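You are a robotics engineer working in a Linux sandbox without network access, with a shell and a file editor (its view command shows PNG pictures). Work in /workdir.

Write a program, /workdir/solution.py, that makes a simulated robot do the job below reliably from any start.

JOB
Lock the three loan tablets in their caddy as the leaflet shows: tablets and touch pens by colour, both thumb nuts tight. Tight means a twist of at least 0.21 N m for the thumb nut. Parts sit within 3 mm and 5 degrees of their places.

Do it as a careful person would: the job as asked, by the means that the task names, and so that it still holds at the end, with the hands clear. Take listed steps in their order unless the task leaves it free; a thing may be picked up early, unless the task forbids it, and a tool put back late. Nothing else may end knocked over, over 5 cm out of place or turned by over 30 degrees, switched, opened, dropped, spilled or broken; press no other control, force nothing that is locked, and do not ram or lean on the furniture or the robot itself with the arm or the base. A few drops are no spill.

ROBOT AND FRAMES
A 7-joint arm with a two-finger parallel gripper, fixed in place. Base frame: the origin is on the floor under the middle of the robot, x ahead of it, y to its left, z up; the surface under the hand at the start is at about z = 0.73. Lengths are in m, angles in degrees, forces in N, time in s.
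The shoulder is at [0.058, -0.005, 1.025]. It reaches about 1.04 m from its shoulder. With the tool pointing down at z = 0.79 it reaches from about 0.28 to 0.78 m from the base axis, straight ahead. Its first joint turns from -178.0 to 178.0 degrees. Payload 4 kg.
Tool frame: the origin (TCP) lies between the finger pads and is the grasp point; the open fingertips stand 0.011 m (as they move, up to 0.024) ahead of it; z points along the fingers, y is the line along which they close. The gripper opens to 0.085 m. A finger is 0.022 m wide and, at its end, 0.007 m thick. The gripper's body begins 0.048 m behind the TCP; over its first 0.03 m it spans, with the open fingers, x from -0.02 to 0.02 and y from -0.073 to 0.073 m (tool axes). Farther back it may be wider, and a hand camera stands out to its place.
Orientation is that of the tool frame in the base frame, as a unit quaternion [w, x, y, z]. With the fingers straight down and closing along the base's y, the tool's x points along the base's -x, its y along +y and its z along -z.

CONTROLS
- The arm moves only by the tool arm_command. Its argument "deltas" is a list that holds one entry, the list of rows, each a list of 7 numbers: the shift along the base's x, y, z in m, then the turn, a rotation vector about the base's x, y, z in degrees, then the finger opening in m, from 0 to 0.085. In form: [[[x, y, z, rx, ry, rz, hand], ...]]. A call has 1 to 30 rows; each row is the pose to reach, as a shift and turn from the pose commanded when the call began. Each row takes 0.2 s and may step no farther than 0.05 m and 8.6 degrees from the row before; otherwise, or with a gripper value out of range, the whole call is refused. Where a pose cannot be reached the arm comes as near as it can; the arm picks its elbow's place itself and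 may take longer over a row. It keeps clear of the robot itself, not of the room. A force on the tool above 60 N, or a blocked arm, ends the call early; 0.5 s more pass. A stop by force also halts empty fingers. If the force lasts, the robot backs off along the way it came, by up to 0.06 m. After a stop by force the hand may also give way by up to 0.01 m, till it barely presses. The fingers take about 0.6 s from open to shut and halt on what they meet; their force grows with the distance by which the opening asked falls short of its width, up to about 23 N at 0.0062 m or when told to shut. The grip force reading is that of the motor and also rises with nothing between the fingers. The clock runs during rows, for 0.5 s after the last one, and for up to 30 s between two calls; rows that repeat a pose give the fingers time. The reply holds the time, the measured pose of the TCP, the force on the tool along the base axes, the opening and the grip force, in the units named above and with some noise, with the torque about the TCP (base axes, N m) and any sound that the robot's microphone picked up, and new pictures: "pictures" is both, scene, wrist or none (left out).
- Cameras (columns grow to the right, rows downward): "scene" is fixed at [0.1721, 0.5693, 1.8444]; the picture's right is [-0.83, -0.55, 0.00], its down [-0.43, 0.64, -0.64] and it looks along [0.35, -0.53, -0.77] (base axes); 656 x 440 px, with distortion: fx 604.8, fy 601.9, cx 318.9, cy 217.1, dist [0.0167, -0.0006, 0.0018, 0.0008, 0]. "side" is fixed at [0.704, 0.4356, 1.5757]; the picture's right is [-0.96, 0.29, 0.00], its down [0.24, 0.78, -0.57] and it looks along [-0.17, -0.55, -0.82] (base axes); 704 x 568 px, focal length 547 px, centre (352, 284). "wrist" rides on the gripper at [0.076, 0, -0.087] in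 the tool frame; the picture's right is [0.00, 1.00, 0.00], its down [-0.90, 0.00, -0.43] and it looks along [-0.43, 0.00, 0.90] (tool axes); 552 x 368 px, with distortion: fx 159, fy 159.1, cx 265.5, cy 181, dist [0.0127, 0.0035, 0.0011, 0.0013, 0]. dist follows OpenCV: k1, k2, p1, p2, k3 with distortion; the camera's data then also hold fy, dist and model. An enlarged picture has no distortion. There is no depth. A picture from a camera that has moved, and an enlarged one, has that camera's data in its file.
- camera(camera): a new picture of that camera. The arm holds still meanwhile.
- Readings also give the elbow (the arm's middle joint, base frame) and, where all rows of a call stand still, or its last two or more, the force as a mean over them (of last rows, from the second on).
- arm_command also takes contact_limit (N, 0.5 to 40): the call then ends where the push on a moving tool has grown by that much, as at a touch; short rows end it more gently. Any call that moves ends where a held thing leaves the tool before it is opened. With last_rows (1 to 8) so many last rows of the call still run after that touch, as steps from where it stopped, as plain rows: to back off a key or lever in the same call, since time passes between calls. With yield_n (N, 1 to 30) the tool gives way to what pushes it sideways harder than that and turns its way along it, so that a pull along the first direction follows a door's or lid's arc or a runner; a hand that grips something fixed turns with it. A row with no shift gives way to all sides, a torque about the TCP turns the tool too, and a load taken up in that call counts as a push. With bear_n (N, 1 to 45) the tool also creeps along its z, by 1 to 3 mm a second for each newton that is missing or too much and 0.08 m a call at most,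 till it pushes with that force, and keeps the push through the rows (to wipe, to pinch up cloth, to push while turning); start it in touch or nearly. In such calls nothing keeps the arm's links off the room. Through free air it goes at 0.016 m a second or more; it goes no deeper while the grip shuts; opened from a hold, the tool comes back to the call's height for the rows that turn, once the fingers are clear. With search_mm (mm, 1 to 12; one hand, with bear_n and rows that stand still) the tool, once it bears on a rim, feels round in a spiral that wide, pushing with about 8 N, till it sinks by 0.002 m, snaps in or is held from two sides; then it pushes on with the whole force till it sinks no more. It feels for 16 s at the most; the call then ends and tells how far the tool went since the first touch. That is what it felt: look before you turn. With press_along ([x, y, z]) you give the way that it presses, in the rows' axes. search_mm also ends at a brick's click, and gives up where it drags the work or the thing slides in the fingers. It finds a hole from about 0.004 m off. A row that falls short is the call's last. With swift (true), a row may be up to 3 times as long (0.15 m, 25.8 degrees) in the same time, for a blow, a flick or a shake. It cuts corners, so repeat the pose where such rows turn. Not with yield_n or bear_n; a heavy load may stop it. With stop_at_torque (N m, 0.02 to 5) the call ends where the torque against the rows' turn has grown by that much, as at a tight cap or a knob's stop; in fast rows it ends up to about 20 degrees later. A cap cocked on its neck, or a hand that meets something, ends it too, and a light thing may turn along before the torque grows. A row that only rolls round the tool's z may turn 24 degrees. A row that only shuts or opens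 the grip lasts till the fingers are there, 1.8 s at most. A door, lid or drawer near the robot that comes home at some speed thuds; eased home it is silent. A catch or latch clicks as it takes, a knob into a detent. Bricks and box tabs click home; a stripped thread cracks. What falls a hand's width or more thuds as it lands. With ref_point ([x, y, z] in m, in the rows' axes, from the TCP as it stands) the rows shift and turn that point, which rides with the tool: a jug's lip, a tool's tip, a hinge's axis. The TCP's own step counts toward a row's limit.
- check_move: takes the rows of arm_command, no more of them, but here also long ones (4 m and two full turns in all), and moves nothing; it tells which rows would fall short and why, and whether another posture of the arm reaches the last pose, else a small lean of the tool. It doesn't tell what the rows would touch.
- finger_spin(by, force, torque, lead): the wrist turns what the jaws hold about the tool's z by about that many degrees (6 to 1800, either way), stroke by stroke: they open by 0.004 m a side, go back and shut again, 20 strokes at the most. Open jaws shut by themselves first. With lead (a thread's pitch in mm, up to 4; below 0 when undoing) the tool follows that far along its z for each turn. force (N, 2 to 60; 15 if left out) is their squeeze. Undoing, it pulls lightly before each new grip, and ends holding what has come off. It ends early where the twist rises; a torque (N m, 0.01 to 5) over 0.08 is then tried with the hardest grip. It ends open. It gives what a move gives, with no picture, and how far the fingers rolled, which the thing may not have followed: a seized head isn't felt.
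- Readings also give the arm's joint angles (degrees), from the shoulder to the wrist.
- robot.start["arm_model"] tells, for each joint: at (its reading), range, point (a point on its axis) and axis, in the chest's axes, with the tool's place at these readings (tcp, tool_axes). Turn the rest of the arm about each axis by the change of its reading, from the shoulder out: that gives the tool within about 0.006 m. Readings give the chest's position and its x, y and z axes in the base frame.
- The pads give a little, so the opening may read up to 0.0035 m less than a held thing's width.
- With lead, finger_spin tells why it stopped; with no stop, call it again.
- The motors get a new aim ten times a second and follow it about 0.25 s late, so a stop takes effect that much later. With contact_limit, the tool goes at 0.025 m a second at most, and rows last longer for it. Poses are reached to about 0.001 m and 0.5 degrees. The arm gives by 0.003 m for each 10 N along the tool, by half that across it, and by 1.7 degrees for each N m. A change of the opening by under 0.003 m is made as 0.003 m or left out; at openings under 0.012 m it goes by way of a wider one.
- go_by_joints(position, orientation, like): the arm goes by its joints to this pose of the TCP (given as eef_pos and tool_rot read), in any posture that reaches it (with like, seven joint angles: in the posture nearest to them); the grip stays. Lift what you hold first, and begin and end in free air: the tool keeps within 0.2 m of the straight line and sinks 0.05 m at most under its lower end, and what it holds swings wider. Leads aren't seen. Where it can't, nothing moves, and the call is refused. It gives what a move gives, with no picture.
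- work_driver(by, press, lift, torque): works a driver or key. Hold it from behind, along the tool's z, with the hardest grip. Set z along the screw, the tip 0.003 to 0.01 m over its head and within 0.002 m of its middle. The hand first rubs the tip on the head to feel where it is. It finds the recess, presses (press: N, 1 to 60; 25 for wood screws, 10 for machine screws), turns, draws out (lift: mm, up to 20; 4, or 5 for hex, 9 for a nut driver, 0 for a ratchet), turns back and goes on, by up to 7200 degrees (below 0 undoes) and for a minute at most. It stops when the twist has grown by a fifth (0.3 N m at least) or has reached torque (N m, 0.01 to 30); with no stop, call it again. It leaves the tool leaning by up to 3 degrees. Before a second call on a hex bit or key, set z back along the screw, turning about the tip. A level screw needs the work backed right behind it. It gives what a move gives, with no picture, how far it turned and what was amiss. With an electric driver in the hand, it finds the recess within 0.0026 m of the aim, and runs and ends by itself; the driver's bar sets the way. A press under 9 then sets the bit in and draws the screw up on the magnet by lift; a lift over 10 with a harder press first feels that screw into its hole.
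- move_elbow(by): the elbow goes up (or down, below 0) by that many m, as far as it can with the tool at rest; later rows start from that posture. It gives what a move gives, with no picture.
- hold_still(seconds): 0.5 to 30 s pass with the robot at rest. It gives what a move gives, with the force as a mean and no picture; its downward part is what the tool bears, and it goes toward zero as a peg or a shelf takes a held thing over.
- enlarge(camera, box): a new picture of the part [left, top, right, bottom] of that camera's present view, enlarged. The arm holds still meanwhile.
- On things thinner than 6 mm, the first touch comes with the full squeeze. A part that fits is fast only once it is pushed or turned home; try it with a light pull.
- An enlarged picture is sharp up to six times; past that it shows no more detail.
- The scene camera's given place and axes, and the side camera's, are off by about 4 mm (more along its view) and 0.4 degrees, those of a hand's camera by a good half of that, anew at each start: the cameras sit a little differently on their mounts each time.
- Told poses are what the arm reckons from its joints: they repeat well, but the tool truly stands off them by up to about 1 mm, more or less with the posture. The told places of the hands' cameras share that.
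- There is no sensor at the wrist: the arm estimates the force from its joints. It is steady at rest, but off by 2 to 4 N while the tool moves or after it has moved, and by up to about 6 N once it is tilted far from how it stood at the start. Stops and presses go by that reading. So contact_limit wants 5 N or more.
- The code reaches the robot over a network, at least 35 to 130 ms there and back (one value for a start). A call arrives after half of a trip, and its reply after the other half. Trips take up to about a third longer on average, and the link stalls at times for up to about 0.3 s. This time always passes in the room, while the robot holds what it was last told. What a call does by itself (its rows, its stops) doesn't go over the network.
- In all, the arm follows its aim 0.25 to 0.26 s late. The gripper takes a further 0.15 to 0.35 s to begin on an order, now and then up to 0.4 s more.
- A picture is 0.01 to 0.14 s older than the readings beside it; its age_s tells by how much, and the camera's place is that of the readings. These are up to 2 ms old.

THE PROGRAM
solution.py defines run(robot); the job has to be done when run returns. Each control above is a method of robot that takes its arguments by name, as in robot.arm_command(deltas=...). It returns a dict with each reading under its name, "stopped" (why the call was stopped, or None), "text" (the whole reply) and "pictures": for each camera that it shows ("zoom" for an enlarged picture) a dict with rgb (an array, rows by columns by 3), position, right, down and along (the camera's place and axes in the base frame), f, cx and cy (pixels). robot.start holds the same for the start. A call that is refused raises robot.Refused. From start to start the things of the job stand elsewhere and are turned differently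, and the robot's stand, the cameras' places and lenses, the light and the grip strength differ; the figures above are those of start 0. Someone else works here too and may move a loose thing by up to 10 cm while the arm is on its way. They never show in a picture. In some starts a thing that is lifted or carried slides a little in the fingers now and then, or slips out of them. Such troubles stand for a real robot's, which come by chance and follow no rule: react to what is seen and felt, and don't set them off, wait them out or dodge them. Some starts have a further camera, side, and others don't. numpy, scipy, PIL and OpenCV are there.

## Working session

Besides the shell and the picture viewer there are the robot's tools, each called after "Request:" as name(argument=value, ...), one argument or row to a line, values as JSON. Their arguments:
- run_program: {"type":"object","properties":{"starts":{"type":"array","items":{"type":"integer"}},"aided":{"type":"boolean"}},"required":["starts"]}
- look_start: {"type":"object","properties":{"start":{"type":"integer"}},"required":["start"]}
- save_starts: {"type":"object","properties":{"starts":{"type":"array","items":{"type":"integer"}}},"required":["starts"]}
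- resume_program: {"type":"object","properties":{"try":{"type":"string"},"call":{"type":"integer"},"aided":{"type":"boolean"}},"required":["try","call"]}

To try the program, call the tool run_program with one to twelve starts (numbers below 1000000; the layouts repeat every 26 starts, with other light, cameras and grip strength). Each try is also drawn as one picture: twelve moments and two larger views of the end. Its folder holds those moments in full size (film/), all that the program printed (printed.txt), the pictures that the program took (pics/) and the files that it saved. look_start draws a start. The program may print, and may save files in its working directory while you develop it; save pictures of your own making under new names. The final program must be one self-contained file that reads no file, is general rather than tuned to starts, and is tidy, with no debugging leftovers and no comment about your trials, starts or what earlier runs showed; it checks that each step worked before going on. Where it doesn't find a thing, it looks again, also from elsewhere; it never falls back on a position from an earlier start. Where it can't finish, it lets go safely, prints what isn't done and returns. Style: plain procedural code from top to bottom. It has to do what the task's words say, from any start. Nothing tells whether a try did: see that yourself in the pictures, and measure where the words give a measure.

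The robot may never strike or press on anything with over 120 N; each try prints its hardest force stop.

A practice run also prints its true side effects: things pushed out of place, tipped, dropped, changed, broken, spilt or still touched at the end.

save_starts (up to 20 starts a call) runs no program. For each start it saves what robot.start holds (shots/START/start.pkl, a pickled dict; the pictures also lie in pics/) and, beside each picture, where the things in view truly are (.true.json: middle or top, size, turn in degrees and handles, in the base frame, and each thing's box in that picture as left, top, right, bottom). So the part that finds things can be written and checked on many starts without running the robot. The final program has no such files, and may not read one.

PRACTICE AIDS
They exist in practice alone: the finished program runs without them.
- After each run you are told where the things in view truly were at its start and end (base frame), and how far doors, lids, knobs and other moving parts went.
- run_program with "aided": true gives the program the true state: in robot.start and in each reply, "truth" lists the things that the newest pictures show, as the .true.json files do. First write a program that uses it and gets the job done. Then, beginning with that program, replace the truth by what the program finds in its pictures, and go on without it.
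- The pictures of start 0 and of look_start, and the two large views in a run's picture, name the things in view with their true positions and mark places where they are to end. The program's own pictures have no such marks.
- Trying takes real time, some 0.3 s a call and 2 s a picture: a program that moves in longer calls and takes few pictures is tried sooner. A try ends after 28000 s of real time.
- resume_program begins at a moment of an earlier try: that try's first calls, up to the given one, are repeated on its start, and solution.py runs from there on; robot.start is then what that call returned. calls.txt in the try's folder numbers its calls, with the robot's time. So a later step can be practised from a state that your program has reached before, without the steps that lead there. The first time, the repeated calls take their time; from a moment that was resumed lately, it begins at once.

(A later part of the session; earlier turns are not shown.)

```bash
cd /workdir; cat src/h_run.py dev.py
```

```text
# ------------------------------------------------------------------------------------------ the job

def parts_of(kind):
    return [part for part in world.parts if part.kind is kind]


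def name_of(part):
    return f"{part.colour} {part.kind.name}" if part.colour else part.kind.name


def is_done(part):
    """Whether a part sits upright in its seat, as it was last seen, and tight if it is a nut."""
    if not part.seated or part.kind is NUT:
        return part.tight
    return norm((part.pose - world.base @ part.seat)[:2, 3]) < 0.0045


def recover(part):
    """Gets the hand free and clear after a setback.  A plate or pen that is still held stays in the hand."""
    send([world.aim] * 3)
    if world.held is not None and (part.seated or not holding(part.kind)):
        let_go()
    elif world.held is None and world.opening < part.kind.opening:
        set_fingers(part.kind.opening)
    move(raised(world.aim, max(0, min(0.05, CLEAR - apply(world.aim, body())[:, 2].min()))), 0.005)
    move(lifted(world.aim, body()), 0.02)
    if world.held is not None and part.kind.name in LOOSE_PATCHES:
        put_back(part)
    if world.held is None:
        straighten_arm()


def locate_neighbours(part):
    """Finds the other loose parts that are not known yet, so that the hand can keep clear of them."""
    for other in world.parts:
        if other.kind.name in LOOSE_PATCHES and other.pose is None and other is not part:
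            with suppress(Setback):
                locate(other)


def install(part):
    """Sees to it that a part sits in its seat, whatever it takes from where the part is now."""
    trouble = None
    for _ in range(7):
        try:
            if trouble is not None:
                recover(part)
            trouble = None
            if world.held is None:
                if part.kind.name in LOOSE_PATCHES and not part.seated:
                    locate_neighbours(part)
                locate(part)
                if is_done(part):
                    return
                grasp(part)
                if not part.seated:
                    lift(part)
                elif part.kind is not NUT:
                    lower(seat_of(part), 0.002)
            if not part.seated:
                insert(part)
            if part.kind is NUT:
                screw_down(part)
            let_go()
        except (Setback, world.robot.Refused) as setback:
            trouble = setback
            print(f"{name_of(part)}: {setback}")
    raise Setback(f"{name_of(part)}: {trouble or 'it does not stay upright'}")


def list_parts():
    """The parts in the leaflet's order, each with its seat in the caddy's frame."""
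    bar_height = POST_SHOULDER + SLEEVE.size[2]
    seats = [(DIVIDER, None, pose(0, row, -SLOT_DEPTH)) for row in DIVIDER_ROWS]
    seats += [(TABLET, colour, pose(0, row, -SLOT_DEPTH)) for colour, row in COLOUR_ROWS.items()]
    seats += [(PEN, colour, pose(PEN_HOLES, row, -SLOT_DEPTH)) for colour, row in COLOUR_ROWS.items()]
    seats += [(SLEEVE, None, pose(0, row, POST_SHOULDER)) for row in POST_ROWS]
    seats += [(BAR, None, pose(z=bar_height, yaw=90))]
    seats += [(NUT, None, pose(0, row, bar_height + BAR.size[2])) for row in POST_ROWS]
    return [Record(kind=kind, colour=colour, seat=seat, pose=None, seated=False, tight=False, rise=THREAD * (kind is NUT))
            for kind, colour, seat in seats]


def begin(robot):
    picture = robot.camera(camera="wrist")["pictures"]["wrist"]
    note(robot.start)
    world.robot, world.aim, world.opening = robot, world.tool, WIDE
    world.camera_bias = (told_camera(picture) @ inv(CAMERA_MOUNT) - world.tool)[:3, 3]
    world.lens, world.picture_size = lens_of(picture), np.shape(picture["rgb"])[1::-1]
    world.eye, world.table, world.views = CAMERA_MOUNT, TABLE, []
    world.rack = world.base = world.held = world.hold = world.grip = None
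    world.parts = list_parts()


def prepare():
    """Finds the base and the rack and how the hand camera sits."""
    for attempt in range(3):
        try:
            straighten_arm()
            find_base()
            calibrate()
            return find_rack()
        except (Setback, world.robot.Refused) as setback:
            if attempt == 2:
                raise
            print(f"Looking again, as {setback}")


def run(robot):
    begin(robot)
    try:
        prepare()
        upright = parts_of(DIVIDER) + parts_of(TABLET) + parts_of(PEN)
        for part in upright:
            install(part)
        for part in parts_of(TABLET):
            install(part)
        for part in world.parts[len(upright):]:
            install(part)
        for part in parts_of(PEN):
            install(part)
        print("Done: the tablets are locked in their caddy.")
    except (Setback, robot.Refused) as setback:
        print("Not done:", setback)




# ---- development logging (not part of the final program)
import pickle, time, traceback
np.set_printoptions(precision=1, suppress=True, linewidth=200)
LOG = []
TRACK = 1
OUT = open('dev.txt', 'w')
def say(*a):
    OUT.write('%6.1f ' % getattr(world, 'clock', 0) + ' '.join(str(x) for x in a) + '\n'); OUT.flush()
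def dif(a, b):
    d = inv(b) @ a; return np.r_[d[:3, 3] * 1000, np.degrees(np.arctan2(d[1, 0], d[0, 0]))]
NAMES = {'divider': 'divider', 'tablet': 'loan tablet', 'touch pen': 'touch pen', 'sleeve': 'spacer sleeve', 'lock bar': 'lock bar', 'thumb nut': 'thumb nut'}
def true_off(kind, frame):
    c = apply(frame, (0, 0, kind.size[2] / 2))
    ts = [t for t in world.truth or [] if t['name'] == NAMES[kind.name]]
    world.off = np.zeros(4)
    if not ts: return ''
    t = min(ts, key=lambda t: norm(t['centre'] - c))
    world.off = np.r_[(t['centre'] - c) @ frame[:3, :3] * 1000, t['tilt'] - np.degrees(np.arccos(min(1, frame[2, 2])))]
    return 'TRUE %s tilt %s' % ((t['centre'] - c) @ frame[:3, :3] * 1000, t['tilt'])
class Spy:
    def __init__(self, robot): self.robot, self.start, self.Refused, self.n = robot, robot.start, robot.Refused, 0
    def __getattr__(self, name):
        def call(**kw):
            r = getattr(self.robot, name)(**kw); self.n += 1
            if 'clock' in r: world.clock = r['clock']; world.reply = r
            if r.get('truth') and name in ('enlarge', 'camera'): world.truth = r['truth']
            if 'heard' in r.get('text', ''): say('   SOUND #%d' % self.n, [l for l in r['text'].split('\n') if 'heard' in l])
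            if TRACK and r.get('truth') and getattr(world, 'held', None) is not None and not world.held.seated and name == 'arm_command':
                c = r
                world.truth = c['truth']; note(r)
                text = true_off(world.held.kind, world.tool @ inv(world.hold)); now = world.off
                if TRACK > 1 or norm(now - getattr(world, 'was', 0 * now)) > 1.9:
                    say('      SLID #%d' % self.n, world.held.kind.name, [f.name for f in traceback.extract_stack() if f.name not in ('outer', 'call', 'send', 'glide')][-3:], 'z %.0f' % (1000 * world.tool[2, 3]), text, r['ft_force'], r['finger_gap'])
                    world.was = now
            if getattr(world, 'held', None) is None: world.was = np.zeros(4)
            if name == 'enlarge': world.pic = r['pictures']['zoom']
            if r.get('stopped') or 'search_mm' in kw:
                say('   #%d' % self.n, name, [l for l in r['text'].split('\n') if not l.startswith(('clock', 'eef', 'tool_rot', 'ft_', 'finger_', 'joint', 'elbow', 'chest', 'truth'))][:4])
            return r
        return call
def spy(name, after=None, before=None):
    inner = globals()[name]
    def outer(*a, **k):
        if before: before(*a, **k)
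        t = time.process_time()
        r = inner(*a, **k)
        world.took = time.process_time() - t
        if after: after(r, *a, **k)
        return r
    globals()[name] = outer
def _view(v, box):
    v.n = len(LOG); v.rgb = world.pic['rgb']
    stack = [f.name for f in traceback.extract_stack() if f.name not in ('outer', '_view', 'take_view', 'base_view', 'run', '<genexpr>', '<module>')]
    LOG.append(dict(tag='/'.join(stack[-2:]), rgb=world.pic['rgb'], lens=v.lens, tool=v.tool, eye=world.eye.copy(), gap=world.gap, truth=world.truth, call=world.robot.n, fits=[],
                    base=None if world.base is None else world.base.copy(), rack=world.rack, table=world.table, hold=world.hold, held=None if world.held is None else [p is world.held for p in world.parts].index(True),
                    parts=[(p.pose, p.seated) for p in world.parts]))
spy('enlarged_view', _view)
def _fit(r, view, outline, frame, spread, solids=(), reach=0):
    LOG[view.n]['fits'].append((r.share, outline.astype(np.float32), r.pose, None if r.edges is None else (r.edges.pixels.astype(np.float32), misfit(r.edges, r.pose).astype(np.float32))))
    LOG[view.n]['fits'] = sorted(LOG[view.n]['fits'], key=lambda f: -f[0])[:4]
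spy('fit', _fit)
spy('fit_base', lambda r, view, base, *a: say('   v%d base' % view.n, dif(r.pose, base), '%.2f' % r.share) if len(a) == 1 else None)
def _part(r, view, part, frame, solids, *a):
    kind = part.kind
    if solids: say('   v%d' % view.n, kind.name, dif(r.pose, frame), '%.2f' % r.share, true_off(kind, r.pose))
spy('fit_part', _part)
def _cal(r):
    e = inv(CAMERA_MOUNT) @ world.eye; f = norm(e[:3, 2])
    say('calibrated', e[:3, 3] * 1000, np.round(Rotation.from_matrix(e[:3, :3] / [1, 1, f]).as_rotvec(degrees=True), 2).tolist(), 'f %.2f%% table %.1f' % (100 * f - 100, 1000 * (world.table - TABLE)), 'cpu %.1f' % world.took)
spy('calibrate', _cal)
spy('find_base', lambda r: say('base', world.base[:3, 3] * 1000, round(heading(world.base), 1), 'cpu %.1f' % world.took))
spy('find_rack', lambda r: say('rack', world.rack[:3, 3] * 1000, round(heading(world.rack), 1), 'cpu %.1f' % world.took))
spy('spot_rack', lambda r, view: say('   v%d spot rack' % view.n, r is not None))
spy('spot_base', lambda r, view: say('   v%d spot base %.2f' % (view.n, r.share)))
spy('spot_loose', lambda r, view, part: say('   v%d spot' % view.n, part.kind.name, [(round(float(f.share), 2), (f.pose[:2, 3] * 1000).astype(int).tolist()) for f in r[:4]]))
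spy('choose_grip', lambda g, part: say('  grip', g.choice, g.start, g.seat, 'ease %.1f cpu %.1f' % (g.ease, world.took)))
spy('install', before=lambda part: say('INSTALL', part.kind.name, part.colour, part.seat[:2, 3] * 1000, 'call', world.robot.n))
spy('grasp', lambda r, part: say('  taken gap', world.gap, 'hold', (world.hold - world.grip.hold)[:3, 3] * 1000, 'F', world.reply['finger_force'], 'call', world.robot.n))
spy('lower', lambda r, frame, step: say('   lowered, left %.1f' % (1000 * r), (inv(frame) @ world.tool @ inv(world.hold))[:2, 3] * 1000, 'F', world.reply['ft_force'], 'call', world.robot.n))
def _base(r, *a):
    if world.held is not None: say('   held', true_off(world.held.kind, world.tool @ inv(world.hold)), 'q', world.joints)
spy('track_base', _base)
spy('slot_in', lambda r, kind, seat: say('  slot_in', r, 'left %.1f' % (1000 * height_over(seat))))
spy('wiggle_down', lambda r, start, depth, *a: say('   wiggled, left %.1f' % (1000 * (world.tool[2, 3] - carry_to(start)[2, 3] + depth)), r, world.reply['ft_force']))
spy('square_up', lambda r, part: say('  SQUARED', (world.hold - world.grip.hold)[:3, 3] * 1000, true_off(part.kind, world.tool @ inv(world.hold))))
spy('pads_slip', lambda r, seat, *a: say('  SLIP', r))
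def nut_truth(seat):
    T = world.reply.get('truth')
    if not T: return ''
    n = [t for t in T if t['name'] == 'thumb nut' and norm(t['centre'] - seat[:3, 3]) < 0.03]; b = [t for t in T if t['name'] == 'caddy base']
    return 'nut %s base %s' % ([(t['yaw'], t['centre'][2]) for t in n], [(t['centre'][:2], t['yaw']) for t in b])
spy('stroke_of', lambda r, part: say('  stroke', r))
spy('turn_round', lambda r, seat, angle, height, **k: say('   turned to %.0f h %.1f' % (angle_round(seat, angle), 1000 * height), 'FIRED' if r else '-', round(float(k.get('stop_at_torque', 0)), 2), world.reply['ft_force'], world.gap, nut_truth(seat), 'q', np.round(world.joints).astype(int).tolist()) if world.opening == 0 else say('   back to %.0f' % angle_round(seat, angle), (inv(seat) @ world.tool @ inv(world.hold))[:3, 3] * 1000, world.reply['ft_force'], nut_truth(seat), 'q', np.round(world.joints).astype(int).tolist(), world.reply['elbow']))
def stroke_end(): return getattr(world, 'ends', (0, 999))[1]
spy('stroke_of', lambda r, part: setattr(world, 'ends', r))
def _letgo():
    world.last = world.held
    world.truth = world.reply.get('truth')
    if world.held.seated: say('   before release', true_off(world.held.kind, world.base @ world.held.seat))
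def _letgone(r):
    world.truth = world.reply.get('truth')
    if world.last.seated: say('   after release', true_off(world.last.kind, world.base @ world.last.seat))
spy('let_go', _letgone, _letgo)
spy('put_back', before=lambda part: say('  PUT BACK'))
_print = print
def print(*a): say('PRINT', *a); _print(*a)
_run = run
def run(robot):
    world.truth = robot.start.get('truth')
    try: _run(Spy(robot))
    except Exception: print(traceback.format_exc()[-900:])
    say('END'); pickle.dump(LOG, open('log.pkl', 'wb'))
```

```bash
cd /workdir; cat src/f_find.py
```

```text
# ----------------------------------------------------------------------------------- finding things

def survey(near):
    """Views over the table from high up, beginning on the side of a point."""
    stations = [(angle, 0.42, 25, (127, 30, 403, 214)) for angle in (0, -40, 40, -75, 75)]
    stations += [(angle, 0.33, 5, (127, 30, 403, 214)) for angle in (0, -50, 50)]
    stations += [(angle, 0.6, 30, (127, 50, 403, 234)) for angle in (-15, 15, -45, 45, -70, 70)]
    for angle, distance, tilt, box in sorted(stations, key=lambda station: abs(station[0] - bearing(near)) + 700 * abs(station[1] - 0.42)):
        if world.held is None:
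            world.opening = WIDE
        tool = lifted(high_pose(angle, distance, tilt), body())
        if room(tool) >= 0.02:
            travel(tool)
            world.views.append(enlarged_view(box))
            yield world.views[-1]


def views_round(point):
    """A wide view from above a place where something has been, and then views from elsewhere."""
    look_at(point, height=1.12)
    yield take_view([*point[:2], world.table], 0.2)
    yield from survey(point)


def base_view(base):
    return take_view(corners(base @ pose(-0.014), (0.264, 0.208, 0)))


def fit_base(view, base, reach, spread=(0.005, 0.005, 0.0005, 0, 0, 2)):
    known, world.base = world.base, base
    found = fit(view, base_outline(), base, spread, blockers(view), reach)
    world.base = known
    return found


def spot_base(view):
    """The best fit of the base among the places where its three rings show in a row."""
    rings = np.vstack([circle(PEN_HOLES, row, 0, 0.024, colour) for colour, row in COLOUR_ROWS.items()])
    rough = [fit(view, rings, raised(frame, BASE_HEIGHT) @ pose(), (0.01, 0.01, 0, 0, 0, 5), reach=0.006).pose
             for frame in spot(view, BASE_PATCHES, range(0, 360, 5), 0.3)[:3]]
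    return best_fit(fit_base(view, frame @ pose(PEN_HOLES, yaw=yaw) @ pose(-PEN_HOLES), 0.005, (0.005, 0.005, 0.003, 0, 0, 2))
                    for frame in rough for yaw in (0, -2, 2))


def track_base(reach=0.004):
    """Takes the base's pose from a new picture; tells whether it was still about where it was thought."""
    found = fit_base(base_view(world.base), world.base, reach)
    if found.share > 0.5 and found.support > 0.08:
        world.base = found.pose
        world.base[2, 3] = world.table + BASE_HEIGHT
    return found.share > 0.5


def find_base():
    last = world.base
    for view in survey(np.array([0.5, -0.1, TABLE])) if last is None else views_round(last[:3, 3]):
        found = spot_base(view)
        if found.share > 0.35:
            world.base = found.pose
            look_at(world.base[:3, 3], heading(world.base))
            if track_base(0.006):
                return
            world.base = last
    raise Setback("the caddy's base was not found")


def fit_fingers():
    set_fingers(0.0)
    view = take_view(apply(world.tool, finger_outline()[:, :3]))
    spread = (0.003, 0.003, 0.003, 0.5, 0.5, 0.5)
    return best_fit(fit(view, finger_outline(), view.tool @ pose(x, y), spread, reach=0.003)
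                    for x, y in product((0, -0.004, 0.004), (0, -0.003, 0.003)))


def calibrate():
    """Finds how the hand camera truly sits, from pictures of the base from all sides and of the fingers."""
    sights = []
    for turn, tilt in ((0, 10), (70, 5), (0, 35), (-70, 5)):
        middle = apply(world.base, (-0.014, 0, 0))
        look_at(middle, bearing(middle) + turn, tilt)
        view = base_view(world.base)
        sights.append(best_fit(fit_base(view, world.base @ pose(x, y), 0.005, (0.005, 0.005, 0.005, 0.5, 0.5, 1))
                               for x, y in ((0, 0), (0.004, 0), (-0.004, 0), (0, 0.004), (0, -0.004))))
        if sights[-1].share < 0.6:
            raise Setback("the base is no longer where it was")
    fingers = fit_fingers()
    if fingers.share < 0.7:
        raise Setback("the fingers were not made out")
    base = pose(*world.base[:2, 3], TABLE + BASE_HEIGHT, heading(world.base))

    def eye(change):
        return CAMERA_MOUNT @ nudge(change[6:12]) @ np.diag([1, 1, 1 + change[12], 1])

    def misfits(change):
        slack = change[13:].reshape(-1, 6)      # the arm stands a little off each told pose
        return np.concatenate([2 * misfit(fingers.edges, fingers.edges.view.tool, eye(change))]
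                              + [misfit(sight.edges, base @ nudge(change), nudge(off) @ eye(change)) / 3
                                 for sight, off in zip(sights, slack)])

    spread = [0.01, 0.01, 0.0008, 0, 0, 2, 0.0022, 0.0022, 0.004, 0.25, 0.25, 0.25, 0.007]
    change = solve(misfits, spread + len(sights) * [0.0004, 0.0004, 0.0004, 0.08, 0.08, 0.08], 0.02 / 25)
    world.eye, world.base = eye(change), base @ nudge(change)
    world.table = world.base[2, 3] - BASE_HEIGHT


def fit_part(view, part, frame, solids, reach=0.004, lengthwise=0.004):
    spread = (0 if part.kind is TABLET else lengthwise, 0.004, 0, 0, 0, 0 if part.kind.turns is ANY_TURN else 2)
    for scope in (reach, 0.002):
        found = fit(view, part_outline(part.kind, part.colour, seen_from(view, frame), part.seated), frame, spread, solids, scope)
        frame = found.pose
    return found


def top_of(kind, frame):
    return corners(frame, kind.size)[1::2]


def colour_at(view, points):
    shares = {colour: colour_share(view, colour, points) for colour in COLOUR_ROWS}
    return max(shares, key=shares.get) if max(shares.values()) > 0.5 else None


def fit_rack(view, frames):
    return best_fit(fit(view, rack_outline(seen_from(view, frame)), frame, (0.01, 0.01, 0, 0, 0, 3), reach=0.007) for frame in frames)


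def spot_rack(view):
    """The pose of the rack if it shows at a place where three coloured tablets stand side by side."""
    for frame in spot(view, RACK_PATCHES, range(0, 180, 4), 0.25)[:8]:
        outward = frame @ pose(yaw=0 if abs(wrap(heading(frame) - bearing(frame[:3, 3]))) < 90 else 180)
        found = fit_rack(view, [outward @ pose(x) for x in (0, -0.012, 0.012, -0.024, 0.024)])
        if found.support > 0.35:
            return found.pose
    return None


def stock_rack(view):
    """Tells the dividers, tablets and pens in the rack apart; false if some are not there."""
    for part, row in zip(parts_of(DIVIDER), RACK_DIVIDERS):
        part.pose = world.rack @ pose(0, row, RACK_FLOOR)
    places = [(TABLET, (0, row)) for row in RACK_TABLETS] + [(PEN, place) for place in RACK_PENS]
    for kind, place in places:
        frame = world.rack @ pose(*place, RACK_FLOOR)
        length, width, height = kind.size
        colour = colour_at(view, apply(frame, [(x * length, 0, height - 0.002) for x in (-0.2, 0, 0.2)]))
        if kind is TABLET and colour_at(view, apply(frame, [(x, width / 2, height - 0.02) for x in (-0.04, 0, 0.04)])) != colour:
            frame = frame @ pose(yaw=180)       # the screen is on a tablet's -y side
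        for part in parts_of(kind):
            if part.colour == colour:
                part.pose = frame
    return all(part.pose is not None for part in parts_of(TABLET) + parts_of(PEN))


def find_rack():
    for view in chain(world.views[::-1], survey(np.array([0.5, 0.1, TABLE]))):
        rough = spot_rack(view)
        if rough is not None:
            look_at(apply(rough, (0, 0.1, 0)), heading(rough), height=1.1)
            view = take_view(corners(rough @ pose(0, 0.08), (0.24, 0.27, 0.138)))
            found = fit_rack(view, [rough @ pose(x, y) for x, y in product(np.linspace(-0.03, 0.03, 7), (0, -0.008, 0.008))])
            if found.support > 0.45:
                world.rack = found.pose
                if stock_rack(view):
                    return
                world.rack = None
    raise Setback("the rack with the tablets was not found")


def spot_loose(view, part):
    """Fits of a loose part wherever its colour and size show, best first, leaving out known things and other kits."""
    kind = part.kind
    taken = surroundings(part)
    frames = [frame for frame in spot(view, LOOSE_PATCHES[kind.name], range(0, 180, 4) if kind is BAR else (0,), 0.3)
              if norm((frame - world.rack)[:3, 3]) < KIT_RADIUS and clearance(apply(frame, [(0, 0, kind.size[2] / 2)]), taken) > 0.004]
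    return sorted((fit_part(view, part, frame, [], 0.008 if kind is BAR else 0.005) for frame in frames[:25]), key=lambda found: -found.support)


def inspect(part, frame):
    """The pose of a part as its top shows it near a place under the camera, or None if it is not there."""
    view = take_view(top_of(part.kind, frame), 0.02)
    solids = blockers(view, part)
    found = fit_part(view, part, frame, solids)
    if found.share < 0.7:
        found = best_fit([found, *(fit_part(view, part, shifted(frame, 0.007 * direction(angle)), solids) for angle in range(0, 360, 45))])
    if found.share < 0.7 and part.kind.name in LOOSE_PATCHES and not part.seated:
        found = best_fit([found, *spot_loose(view, part)])
    return found.pose if found.share > 0.6 else None


def inspect_place(part, frame):
    """Looks down on a place outside the caddy."""
    part.seated = False
    look_at(frame[:3, 3], None if part.kind.turns is ANY_TURN else heading(frame))
    return inspect(part, frame)


def inspect_seat(part):
    """Looks down on a part's seat; a pen from a little aside, so that its top stands out from its ring."""
    part.seated = True
    for _ in range(2):
        seat = world.base @ part.seat
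        look_at(apply(seat, (0.06 if part.kind is PEN else 0, 0, 0)), heading(world.base))
        if track_base():
            break
        find_base()
    found = inspect(part, raised(world.base @ part.seat, max(0, part.rise)))
    part.seated = found is not None
    return found


def search(part, views):
    """Looks for a loose part in some views and checks each likely place from above."""
    tried = []
    for view in views:
        for found in spot_loose(view, part)[:3]:
            if found.support > 0.52 and all(norm(found.pose[:3, 3] - place) > 0.015 for place in tried):
                tried.append(found.pose[:3, 3])
                confirmed = inspect_place(part, found.pose)
                if confirmed is not None:
                    return confirmed
    return None


def locate(part):
    """Makes sure where a part stands: where it was last seen, in its seat or anywhere on the table."""
    last, found = part.pose, None
    if last is not None and not part.seated:
        found = inspect_place(part, last)
    if last is not None and found is None:
        found = inspect_seat(part)
    if found is None and part.kind.name in LOOSE_PATCHES:
        found = search(part, chain(world.views[::-1], survey(world.rack[:3, 3])) if last is None else views_round(last[:3, 3]))
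    if found is None:
        raise Setback("it was not found")
    part.pose = found
```

```bash
cd /workdir; cat src/b_solids.py src/c_vision.py src/d_models.py
```

```text
# ------------------------------------------------------------------------------------------ solids
# A solid is (frame, low corners, high corners): one or more boxes in one frame.

def gripper_boxes(opening, with_camera=True):
    """The gripper in the tool's frame, its fingers cut into slices."""
    tip = FINGERTIP - 1.7 * opening ** 2
    boxes = [(-0.02, -0.043, -0.08, 0.02, 0.043, -0.062), (-0.038, -0.045, -0.2, 0.038, 0.045, -0.08)]
    if with_camera:
        boxes.append((0.03, -0.03, -0.13, 0.1, 0.03, -0.075))
    for back in np.arange(0, FINGER[-1, 0], 0.004):
        thickness, half = (np.interp(back, FINGER[:, 0], FINGER[:, column]) for column in (1, 2))
        inner = opening / 2 * np.interp(back, (0.05, 0.09), (1, 0.3))
        boxes += [(-half, inner, tip - back - 0.004, half, inner + thickness, tip - back),
                  (-half, -inner - thickness, tip - back - 0.004, half, -inner, tip - back)]
    return np.array(boxes)[:, :3], np.array(boxes)[:, 3:]


@lru_cache
def gripper_points(opening):
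    low, high = gripper_boxes(opening)
    shares = np.array([(x, y, 1) for x, y in product(np.linspace(0, 1, 3), np.linspace(0, 1, 7))])
    return (low[:, None] + shares * (high - low)[:, None]).reshape(-1, 3)


def block(frame, size):
    return frame, np.array(size) * [-0.5, -0.5, 0], np.array(size) * [0.5, 0.5, 1]


def corners(frame, size):
    return apply(frame, np.array(list(product((-0.5, 0.5), (-0.5, 0.5), (0, 1)))) * size)


def furniture():
    """The rack, the pen holder, the shelf behind them and the two leaning leaflets."""
    if world.rack is None:
        return []
    return [(world.rack, [-0.117, -0.051, 0], [0.117, 0.157, 0.024]),
            (world.rack, [0.005, 0.19, 0], [0.125, 0.22, 0.03]),
            (world.rack, [0.175, -1, 0], [0.45, 0.09, 0.08]),
            (world.rack @ pose(0.18, 0, 0.08, pitch=25), [0, -1, 0], [0.15, 0.045, 0.36]),
            (world.rack @ pose(pitch=25), [0, 0.285, 0], [0.2, 0.7, 0.36])]


def caddy(base):
    """The base with its posts."""
    solids = [block(base @ pose(-0.014, 0, -BASE_HEIGHT), (0.264, 0.208, BASE_HEIGHT))]
    for row in POST_ROWS:
        solids += [block(base @ pose(0, row), (0.015, 0.015, POST_SHOULDER)), block(base @ pose(0, row), (0.008, 0.008, POST_TOP))]
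    return solids


def place_of(part):
    return world.base @ part.seat if part.seated else part.pose


def surroundings(but=None):
    """Everything known to stand in the room, except one part."""
    known = [part for part in world.parts if part is not but and part is not world.held and place_of(part) is not None]
    return furniture() + ([] if world.base is None else caddy(world.base)) + [block(place_of(part), part.kind.size) for part in known]


def blockers(view, but=None):
    """Everything that may hide something from the hand camera."""
    held = [] if world.held is None else [block(view.tool @ inv(world.hold), world.held.kind.size)]
    return [*surroundings(but), *held, (view.tool, *gripper_boxes(world.gap, with_camera=False))]


def clearance(points, solids):
    """The least distance from the points to the solids."""
    least = np.inf
    for frame, low, high in solids:
        local = frame[:3, :3].T @ (points - frame[:3, 3]).T
        outside = np.maximum(np.maximum(np.array(low)[:, None] - local, local - np.array(high)[:, None]), 0)
        least = min(least, (outside * outside).sum(0).min())
    return np.sqrt(least)



# ---------------------------------------------------------------------------------------- pictures

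# Where the hand camera sits on the tool by design; its axes are right, down and along.
CAMERA_MOUNT = pose(0.0757, 0, -0.0871, pitch=-25.47) @ pose(yaw=90)


def told_camera(picture):
    frame = np.eye(4)
    axes = np.array([picture["right"], picture["down"], picture["along"]]).T
    frame[:3, :3] = Rotation.from_matrix(axes).as_matrix()
    frame[:3, 3] = picture["position"]
    return frame


def lens_of(picture):
    return np.array([[picture["f"], 0, picture["cx"]], [0, picture.get("fy", picture["f"]), picture["cy"]], [0, 0, 1]])


def as_view(picture):
    """A picture in linear light, with its lens and the pose of the tool that took it."""
    tool = shifted(told_camera(picture) @ inv(CAMERA_MOUNT), -world.camera_bias)
    light = (np.asarray(picture["rgb"], np.float32) / 255) ** 2.2
    return Record(light=cv2.GaussianBlur(light, (0, 0), 0.8), lens=lens_of(picture), tool=tool)


def seen_from(view, frame):
    """The place of a view's camera in a frame."""
    return (inv(frame) @ view.tool @ world.eye)[:3, 3]


def project(view, points, eye=None):
    local = apply(inv(view.tool @ (world.eye if eye is None else eye)), points) @ view.lens.T
    return local[:, :2] / np.maximum(local[:, 2:], 1e-3)


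def enlarged_view(box):
    return as_view(world.robot.enlarge(camera="wrist", box=[int(value) for value in box])["pictures"]["zoom"])


def take_view(points, margin=0.012):
    """An enlarged picture of the hand camera that shows these points and a margin around them."""
    size = np.array(world.picture_size)
    around = np.vstack([np.atleast_2d(points) + margin * direction(angle) for angle in (0, 90, 180, 270)])
    pixels = np.clip(project(Record(tool=world.tool, lens=world.lens), around), 0, size)
    low, high = pixels.min(0), pixels.max(0)
    half = size / 2 * np.clip(((high - low) / size).max(), 1 / 6, 0.9)
    middle = np.clip((low + high) / 2, half + 1, size - half - 1)
    return enlarged_view((*(middle - half), *(middle + half)))


def colour_maps(view):
    """For each colour of the job, how much each pixel looks like it; "dark" is a log brightness."""
    red, green, blue = np.log(view.light + 0.002).transpose(2, 0, 1)
    warm, cool = red - green, blue - green
    maps = {"pink": np.minimum(np.minimum(warm - 0.55, 1.7 - warm), cool + 0.02), "teal": -0.5 - warm,
            "yellow": np.minimum(-1.3 - cool, warm - 0.12), "red": np.minimum(warm - 1.4, 0.2 - cool)}
    maps = {name: np.clip(0.5 + value / 0.2, 0, 1) for name, value in maps.items()}
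    maps["dark"] = -np.maximum(np.maximum(red, green), blue) / 1.5
    return maps


def colour_share(view, colour, points):
    columns, rows = project(view, points).astype(np.float32).T[:, None]
    return float(cv2.remap(colour_maps(view)[colour], columns, rows, cv2.INTER_LINEAR).mean())


def spot(view, patches, yaws, least):
    """Rough poses on the table, best first, of a thing made of patches that stand out in colour.

    A patch is (its possible colours, its middle on the thing, its length, its width)."""
    step, maps = 0.002, colour_maps(view)
    camera = view.tool @ world.eye
    height, width = view.light.shape[:2]
    rays = np.array([[column, row, 1] for column in (0, width) for row in (0, height)]) @ (camera[:3, :3] @ inv(view.lens)).T
    corners = camera[:3, 3] + rays * ((TABLE - camera[2, 3]) / np.minimum(rays[:, 2], -0.3))[:, None]
    middle = corners.mean(0)
    half = int(min(norm(corners - middle, axis=1).max(), 0.5) / step)
    found = []
    for yaw in yaws:
        grid = pose(*middle[:2], world.table, yaw) @ pose(-half * step, -half * step)
        score = np.inf
        for colours, place, length, breadth in patches:
            plane = (inv(camera) @ grid @ pose(*place))[:3, [0, 1, 3]] * [step, step, 1]
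            boxes = [tuple(2 * int((side + more) / step / 2) + 1 for side in (length, breadth))
                     for more in (-0.002, 0.002, 0.012)]
            best = -np.inf
            for colour in colours:
                top = cv2.warpPerspective(maps[colour], view.lens @ plane, (2 * half, 2 * half),
                                          flags=cv2.INTER_LINEAR | cv2.WARP_INVERSE_MAP, borderMode=cv2.BORDER_REPLICATE)
                core, inner, outer = (cv2.boxFilter(top, -1, box, normalize=False) for box in boxes)
                areas = np.prod(boxes, axis=1)
                best = np.maximum(best, core / areas[0] - (outer - inner) / (areas[2] - areas[1]))
            score = np.minimum(score, best).astype(np.float32)
        peaks = (score > least) & (score == cv2.dilate(score, np.ones((11, 11))))
        found += [(score[row, column], grid @ pose(column * step, row * step)) for row, column in np.argwhere(peaks)]
    poses = []
    for _, frame in sorted(found, key=lambda item: -item[0]):
        if all(norm(frame[:3, 3] - other[:3, 3]) > 0.02 or abs(wrap(heading(frame) - heading(other))) > 30 for other in poses):
            poses.append(frame)
    return poses


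# ------------------------------------------------------------------------------------ edge fitting
# An outline is an array with one row for each point of an edge: the point, the edge's direction,
# the direction out of the shape, and the tone.

def line(start, end, tone, spacing=0.004):
    """A level edge with its shape on the left."""
    start, end = np.array(start, float), np.array(end, float)
    along = (end - start) / norm(end - start)
    count = max(3, int(norm(end - start) / spacing))
    return np.array([[*(start + (end - start) * (index + 0.5) / count), *along, along[1], -along[0], 0, *TONES[tone]]
                     for index in range(count)])


def strip(x, y, z, length, width, tone, corner=0.002):
    """The four edges of a level rectangle, short of its corners."""
    ahead, side, end = length / 2, width / 2, max(0.2 * width, width / 2 - corner)
    return np.vstack([line((x - ahead + corner, y - side, z), (x + ahead - corner, y - side, z), tone),
                      line((x + ahead - corner, y + side, z), (x - ahead + corner, y + side, z), tone),
                      line((x + ahead, y - end, z), (x + ahead, y + end, z), tone),
                      line((x - ahead, y + end, z), (x - ahead, y - end, z), tone)])


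def circle(x, y, z, diameter, tone):
    return np.array([[*([x, y, z] + direction(angle) * diameter / 2), *direction(angle + 90), *direction(angle), *TONES[tone]]
                     for angle in range(0, 360, 10)])


def placed(frame, outline):
    turn = frame[:3, :3].T
    return np.hstack([apply(frame, outline[:, :3]), outline[:, 3:6] @ turn, outline[:, 6:9] @ turn, outline[:, 9:]])


def in_sight(view, points, solids):
    """Which of the points lie in the picture with none of the solids before them."""
    pixels = project(view, points)
    seen = ((pixels > 4) & (pixels < np.array(view.light.shape[1::-1]) - 5)).all(1)
    for frame, low, high in solids:
        origin = seen_from(view, frame)
        rays = (apply(inv(frame), points) - origin + 1e-9)[:, None]
        first, second = (np.atleast_2d(low) - origin) / rays, (np.atleast_2d(high) - origin) / rays
        enter, leave = np.minimum(first, second).max(2), np.maximum(first, second).min(2)
        seen &= ~((enter < leave) & (enter > 0) & (enter < 0.985)).any(1)
    return seen


def find_edges(view, outline, frame, reach):
    """For the points of an outline, the clearest edge of their tone within reach, where there is one."""
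    points, along, out = np.hsplit(placed(frame, outline)[:, :9], 3)
    pixels = project(view, points)
    along, out = (project(view, points + 1e-4 * way) - pixels for way in (along, out))
    across = along[:, ::-1] * [1, -1] / norm(along, axis=1)[:, None]
    scale = (across * out).sum(1) / 1e-4
    across, scale = across * np.sign(scale)[:, None], np.maximum(abs(scale), 200)
    rows = np.arange(len(points))

    def sides(offsets):
        """The colours just inside and just outside of each offset."""
        samples = [cv2.remap(view.light, (pixels[:, None] + (offsets + shift)[..., None] * across[:, None]).astype(np.float32),
                             None, cv2.INTER_CUBIC, borderMode=cv2.BORDER_REPLICATE) for shift in (-0.9, -0.4, 0.4, 0.9)]
        return np.maximum(samples[0] + samples[1], 0) / 2, np.maximum(samples[2] + samples[3], 0) / 2

    # The edge is picked by its tone, and then pinned down where the light changes fastest.
    offsets = np.linspace(-1, 1, 41) * (reach * scale[:, None] + 1.5)
    inside, outside = sides(offsets)
    contrast = (np.log((inside + 0.01) / (outside + 0.01)) * outline[:, None, 9:]).sum(2)
    peak = contrast.argmax(1)
    clear = (contrast[rows, peak] > 0.035) & (peak > 0) & (peak < 40)
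    offsets = offsets[rows, peak][:, None] + np.linspace(-2, 2, 41)
    inside, outside = sides(offsets)
    step = ((inside - outside) * (inside - outside)[:, 20:21]).sum(2)
    offset = offsets[rows, step.argmax(1)]
    return Record(view=view, points=outline[clear, :3], pixels=(pixels + offset[:, None] * across)[clear],
                  across=(across / scale[:, None])[clear])


def misfit(edges, frame, eye=None):
    """How far, in the room, each point lies beside the edge that was found for it."""
    return ((project(edges.view, apply(frame, edges.points), eye) - edges.pixels) * edges.across).sum(1)


def nudge(change):
    return pose(*change[:3], yaw=change[5], pitch=change[4], roll=change[3])


def solve(misfits, spread, reach):
    """The change of parameters, each likely within its spread, that brings most misfits to nought."""
    spread = np.array(spread, float)
    free = np.flatnonzero(spread)

    def change(values):
        return np.bincount(free, values, len(spread)) * spread

    def residuals(values):
        errors = misfits(change(values)) / (reach / 4)
        return np.concatenate([np.sign(errors) * np.sqrt(np.log1p(errors ** 2)), values])

    return change(least_squares(residuals, np.zeros(len(free)), max_nfev=15).x)


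def fit(view, outline, frame, spread, solids=(), reach=0.004):
    """Moves a pose until its outline lies on the picture's edges.

    The spread tells how far the pose may be off along and about its own axes.  The result tells the
    share of the visible outline that fits, and the support: the share of the whole outline."""
    for scope in np.minimum(reach, (reach, max(reach / 2, 0.002), 0.0015, 0.0008)):
        visible = outline[in_sight(view, apply(frame, outline[:, :3]), solids)]
        if len(visible) < 10:
            return Record(pose=frame, share=0.0, support=0.0, edges=None)
        edges = find_edges(view, visible, frame, scope)
        frame = frame @ nudge(solve(lambda change: misfit(edges, frame @ nudge(change)), spread, scope))
    count = (abs(misfit(edges, frame)) < np.maximum(0.0005, 0.7 * norm(edges.across, axis=1))).sum()
    return Record(pose=frame, share=count / max(len(visible), 0.04 * len(outline)), support=count / len(outline), edges=edges)


def best_fit(fits):
    return max(fits, key=lambda found: found.support, default=Record(pose=None, share=0.0, support=0.0))


# ----------------------------------------------------------------------------- what things look like

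BASE_PATCHES = [((colour,), (PEN_HOLES, row, BASE_HEIGHT), 0.024, 0.024) for colour, row in COLOUR_ROWS.items()]
RACK_PATCHES = [(tuple(COLOUR_ROWS), (0, row, RACK_FLOOR + TABLET.size[2]), *TABLET.size[:2]) for row in RACK_TABLETS]
LOOSE_PATCHES = {SLEEVE.name: [(("dark",), (0, 0, SLEEVE.size[2]), 0.016, 0.016)],
                 BAR.name: [(("red",), (0, 0, BAR.size[2]), *BAR.size[:2])],
                 NUT.name: [(("yellow",), (0, 0, NUT.size[2]), 0.028, 0.028)]}


def base_outline():
    """The base's rim, its coloured rings and those of its slots and holes that are still empty."""
    outlines = [strip(-0.014, 0, 0, 0.264, 0.208, "grey")]
    outlines += [circle(PEN_HOLES, row, 0, 0.024, colour) for colour, row in COLOUR_ROWS.items()]
    for part in world.parts:
        x, y = part.seat[:2, 3]
        if part.kind is PEN and not part.seated:
            outlines.append(circle(x, y, 0, 0.010, "dark"))
        elif part.kind in (DIVIDER, TABLET) and not part.seated:
            play = 0.0007 if part.kind is DIVIDER else 0.0016
            outlines.append(strip(x, y, 0, part.kind.size[0] + play, part.kind.size[1] + play, "dark"))
    return np.vstack(outlines)


def plate_outline(kind, tone, camera):
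    """The top edge of an upright plate.  A divider's rounded ends count too; a tablet's are too shiny."""
    (length, width, height), corner = kind.size, kind.corner
    top = strip(0, 0, height, length - 2 * corner, width, tone)
    outlines = [top[abs(top[:, 3]) > 0.5]]
    for end in (-1, 1):
        aside, above = length / 2 - corner - end * camera[0], camera[2] - height + corner
        slant = np.arctan2(aside, above) + np.arcsin(corner / np.hypot(aside, above))
        if kind is DIVIDER and slant > -0.02:
            x, z = end * (length / 2 - corner + corner * np.cos(slant)), height - corner + corner * np.sin(slant)
            outlines.append(line((x, -0.3 * end * width, z), (x, 0.3 * end * width, z), tone, width / 20))
    return np.vstack(outlines)


def sleeve_flanks(camera):
    """The sides and the near half of the foot of a sleeve that is seen from aside."""
    width, _, height = SLEEVE.size
    foot = circle(0, 0, 0, width, "dark")
    facing = ((camera - foot[:, :3]) * foot[:, 6:9]).sum(1) > 0
    flanks = foot[facing != np.roll(facing, 1)]
    flanks[:, 3:6] = 0, 0, 1
    count = int(np.ceil(norm(camera[:2]) / (camera[2] - height) * height / 0.0015))
    return [foot[facing], *(placed(pose(z=level), flanks) for level in np.linspace(0, height, min(count, 16) + 2)[1:-1])]


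def part_outline(kind, colour, camera, on_post=False):
    """The edges of a part that stand out, for a camera at this place in the part's frame."""
    length, width, height = kind.size
    if kind in (DIVIDER, TABLET):
        return plate_outline(kind, colour or "light", camera)
    if kind is PEN:
        rim, more = circle(0, 0, height - 0.0008, width, colour), []
    elif kind is SLEEVE:
        rim, more = circle(0, 0, height, width, "dark"), [circle(0, 0, height, 0.0087, "dark")[::2], *sleeve_flanks(camera)]
    elif kind is NUT:
        rim, more = circle(0, 0, height, 0.0295, "yellow"), [circle(0, 0, height, 0.0085, "dark")]
    else:
        rim, more = strip(0, 0, height, length, width, "red"), [circle(row, 0, height, 0.009, "dark") for row in POST_ROWS]
    sight = camera - rim[:, :3]
    return np.vstack([rim[(sight * rim[:, 6:9]).sum(1) < 0.02 * sight[:, 2]], *([] if on_post else more)])


def rack_outline(camera):
    """The rack's rim and the top edges of the dividers in it."""
    frames = [pose(0, row, RACK_FLOOR) for row in RACK_DIVIDERS]
    tops = [placed(frame, part_outline(DIVIDER, None, apply(inv(frame), camera))) for frame in frames]
    return np.vstack([strip(0, 0.053, 0.024, 0.234, 0.208, "wood"), *tops])


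def finger_outline():
    """The grey flanks of the shut fingers and the dark seam between them, in the tool's frame."""
    rear, tip, inner, outer = -0.0139, 0.0207, 0.0008, 0.00565
    lines = [line((tip, -0.0005, 0), (tip, 0.0005, 0), "dark", 0.00016)]
    for side in (-1, 1):
        for start, end, spacing in (((rear + 0.001, inner), (tip - 0.002, inner), 0.002),
                                    ((rear + 0.02, outer), (rear + 0.001, outer), 0.002),
                                    ((rear, 0.005), (rear, 0.0015), 0.0006)):
            lines.append(line(*[(x, side * y, 0) for x, y in (start, end)[::side]], "light", spacing))
    return placed(pose(PAD, pitch=-90), np.vstack(lines))
```

```bash
cd /workdir; cat rs.py x.py lv.py ev.sh build.sh sub.py; ls runs | tail -30
```

```text
# ---- resuming from a logged state (development only)
def resume_state(robot, folder, call):
    begin(robot)
    entry = [l for l in pickle.load(open('/workdir/runs/%s/log.pkl' % folder, 'rb')) if l['call'] <= call][-1]
    world.eye, world.base, world.rack, world.table = [entry[k] for k in ('eye', 'base', 'rack', 'table')]
    for p, (ps, st) in zip(world.parts, entry['parts']): p.pose, p.seated = ps, st
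    world.truth = entry['truth']
def _run(robot):
    global send
    resume_state(robot, '029_start7', 426)
    part = world.parts[-2]
    taking, hold = grip_poses(NUT, 16, 0.0115, 0, 0)
    world.grip = Record(seat=0, start=75, hold=hold, taking=taking, choice=(16, 0.0115, 0, 0))
    entry = [l for l in pickle.load(open('/workdir/runs/029_start7/log.pkl', 'rb')) if l['call'] <= 426][-1]
    world.hold, world.held, world.opening = entry['hold'], part, 0.0
    part.seated = True; part.rise = 0.0065
    install(part)
"""lv.py RUN view[,view..] [cols] [height] [nofit]: shows logged views with their best fit"""
from off import *
def logged(d):
    if not d.startswith('runs'): d=glob.glob('runs/%03d_start%s'%(int(d.split(':')[0]),d.split(':')[1] if ':' in d else '*'))[0]
    return pickle.load(open(d+'/log.pkl','rb'))
def restore(l):
    reset(); world.eye,world.gap,world.base,world.rack,world.table,world.hold=[l[k] for k in ('eye','gap','base','rack','table','hold')]
    for p,(ps,st) in zip(world.parts,l['parts']): p.pose,p.seated=ps,st
    world.held=None if l['held'] is None else world.parts[l['held']]
    return Record(light=cv2.GaussianBlur((l['rgb'].astype(np.float32)/255)**2.2,(0,0),.8),rgb=l['rgb'],lens=l['lens'],tool=l['tool'])
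def show(l,n,fits=True):
    v=restore(l); im=cv2.resize(v.rgb[:,:,::-1],None,fx=2,fy=2,interpolation=cv2.INTER_CUBIC)
    if fits and l['fits']:
        s,o,f,e=l['fits'][0]; draw(v,o,f,col=(255,128,0),im=im)
        if e is not None:
            for q,m in zip(*e): cv2.circle(im,(int((2*q[0]+.5)*8),int((2*q[1]+.5)*8)),8,(0,255,0) if abs(m)<.0005 else (0,0,255),-1,cv2.LINE_AA,3)
    cv2.putText(im,'%s %s %s'%(n,l['tag'],'%.2f'%l['fits'][0][0] if l['fits'] else ''),(5,30),0,1,(0,255,255),2)
    return im
if __name__=='__main__':
    ims=[]
    for spec in sys.argv[1].split('+'):
        r,ns=spec.split('/'); L=logged(r)
        for n in ns.split(','):
            for k in (range(int(n.split('-')[0]),int(n.split('-')[1])+1) if '-' in n else [int(n)]): ims.append(show(L[k],k,len(sys.argv)<5))
    tile(ims,'pics/t.png',int(sys.argv[2]) if len(sys.argv)>2 else 3,int(sys.argv[3]) if len(sys.argv)>3 else 400)
#!/bin/sh
# big events of a run: sh ev.sh 033
for d in runs/$1_start*; do echo "== ${d##*start} $(grep -m1 'taken gap' $d/dev.txt | sed 's/.*F /F /')"; python3 - $d <<'PY'
import re,sys
for l in open(sys.argv[1]+'/dev.txt'):
    if 'PRINT' in l or 'SOUND' in l or 'PUT' in l: print(l.strip()[:130])
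    elif 'SLID' in l and 'square_up' not in l:
        m=re.search(r'TRUE \[([^\]]*)\]',l)
        if m and max(abs(float(x)) for x in m.group(1).split())>8: print(l.strip()[:170])
PY
done
#!/bin/sh
# build.sh [extra files]: joins src/*.py (and dev files) into solution.py
cd /workdir && cat src/[a-z]_*.py "$@" > solution.py && python3 -m py_compile solution.py && wc -l solution.py
import re
def sub(f,a,b):
    f=f if '/' in f or f.endswith('.py') else [g for g in __import__('glob').glob('/workdir/src/%s_*.py'%f)][0]
    s=open(f).read(); assert s.count(a)==1,(f,a,s.count(a)); open(f,'w').write(s.replace(a,b))
def func(f,name,new):
    """replaces a top-level function"""
    f=f if '/' in f or f.endswith('.py') else [g for g in __import__('glob').glob('/workdir/src/%s_*.py'%f)][0]
    s=open(f).read(); m=re.search(r'^def %s\(.*?(?=^(?:def |# ---|@|[A-Z_]+ = )|\Z)'%name,s,re.S|re.M); assert m,name
    open(f,'w').write(s[:m.start()]+(new.strip('\n')+'\n\n\n' if new.strip() else '')+s[m.end():])
024_start5
025_start0
025_start3
025_start5
026_start0
027_start0
028_start0
029_start1
029_start10
029_start15
029_start18
029_start20
029_start22
029_start23
029_start7
030_start7
031_start7
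032_start7
033_start28
033_start30
033_start32
033_start34
033_start35
033_start37
033_start38
033_start39
033_start40
033_start42
033_start43
033_start45
```

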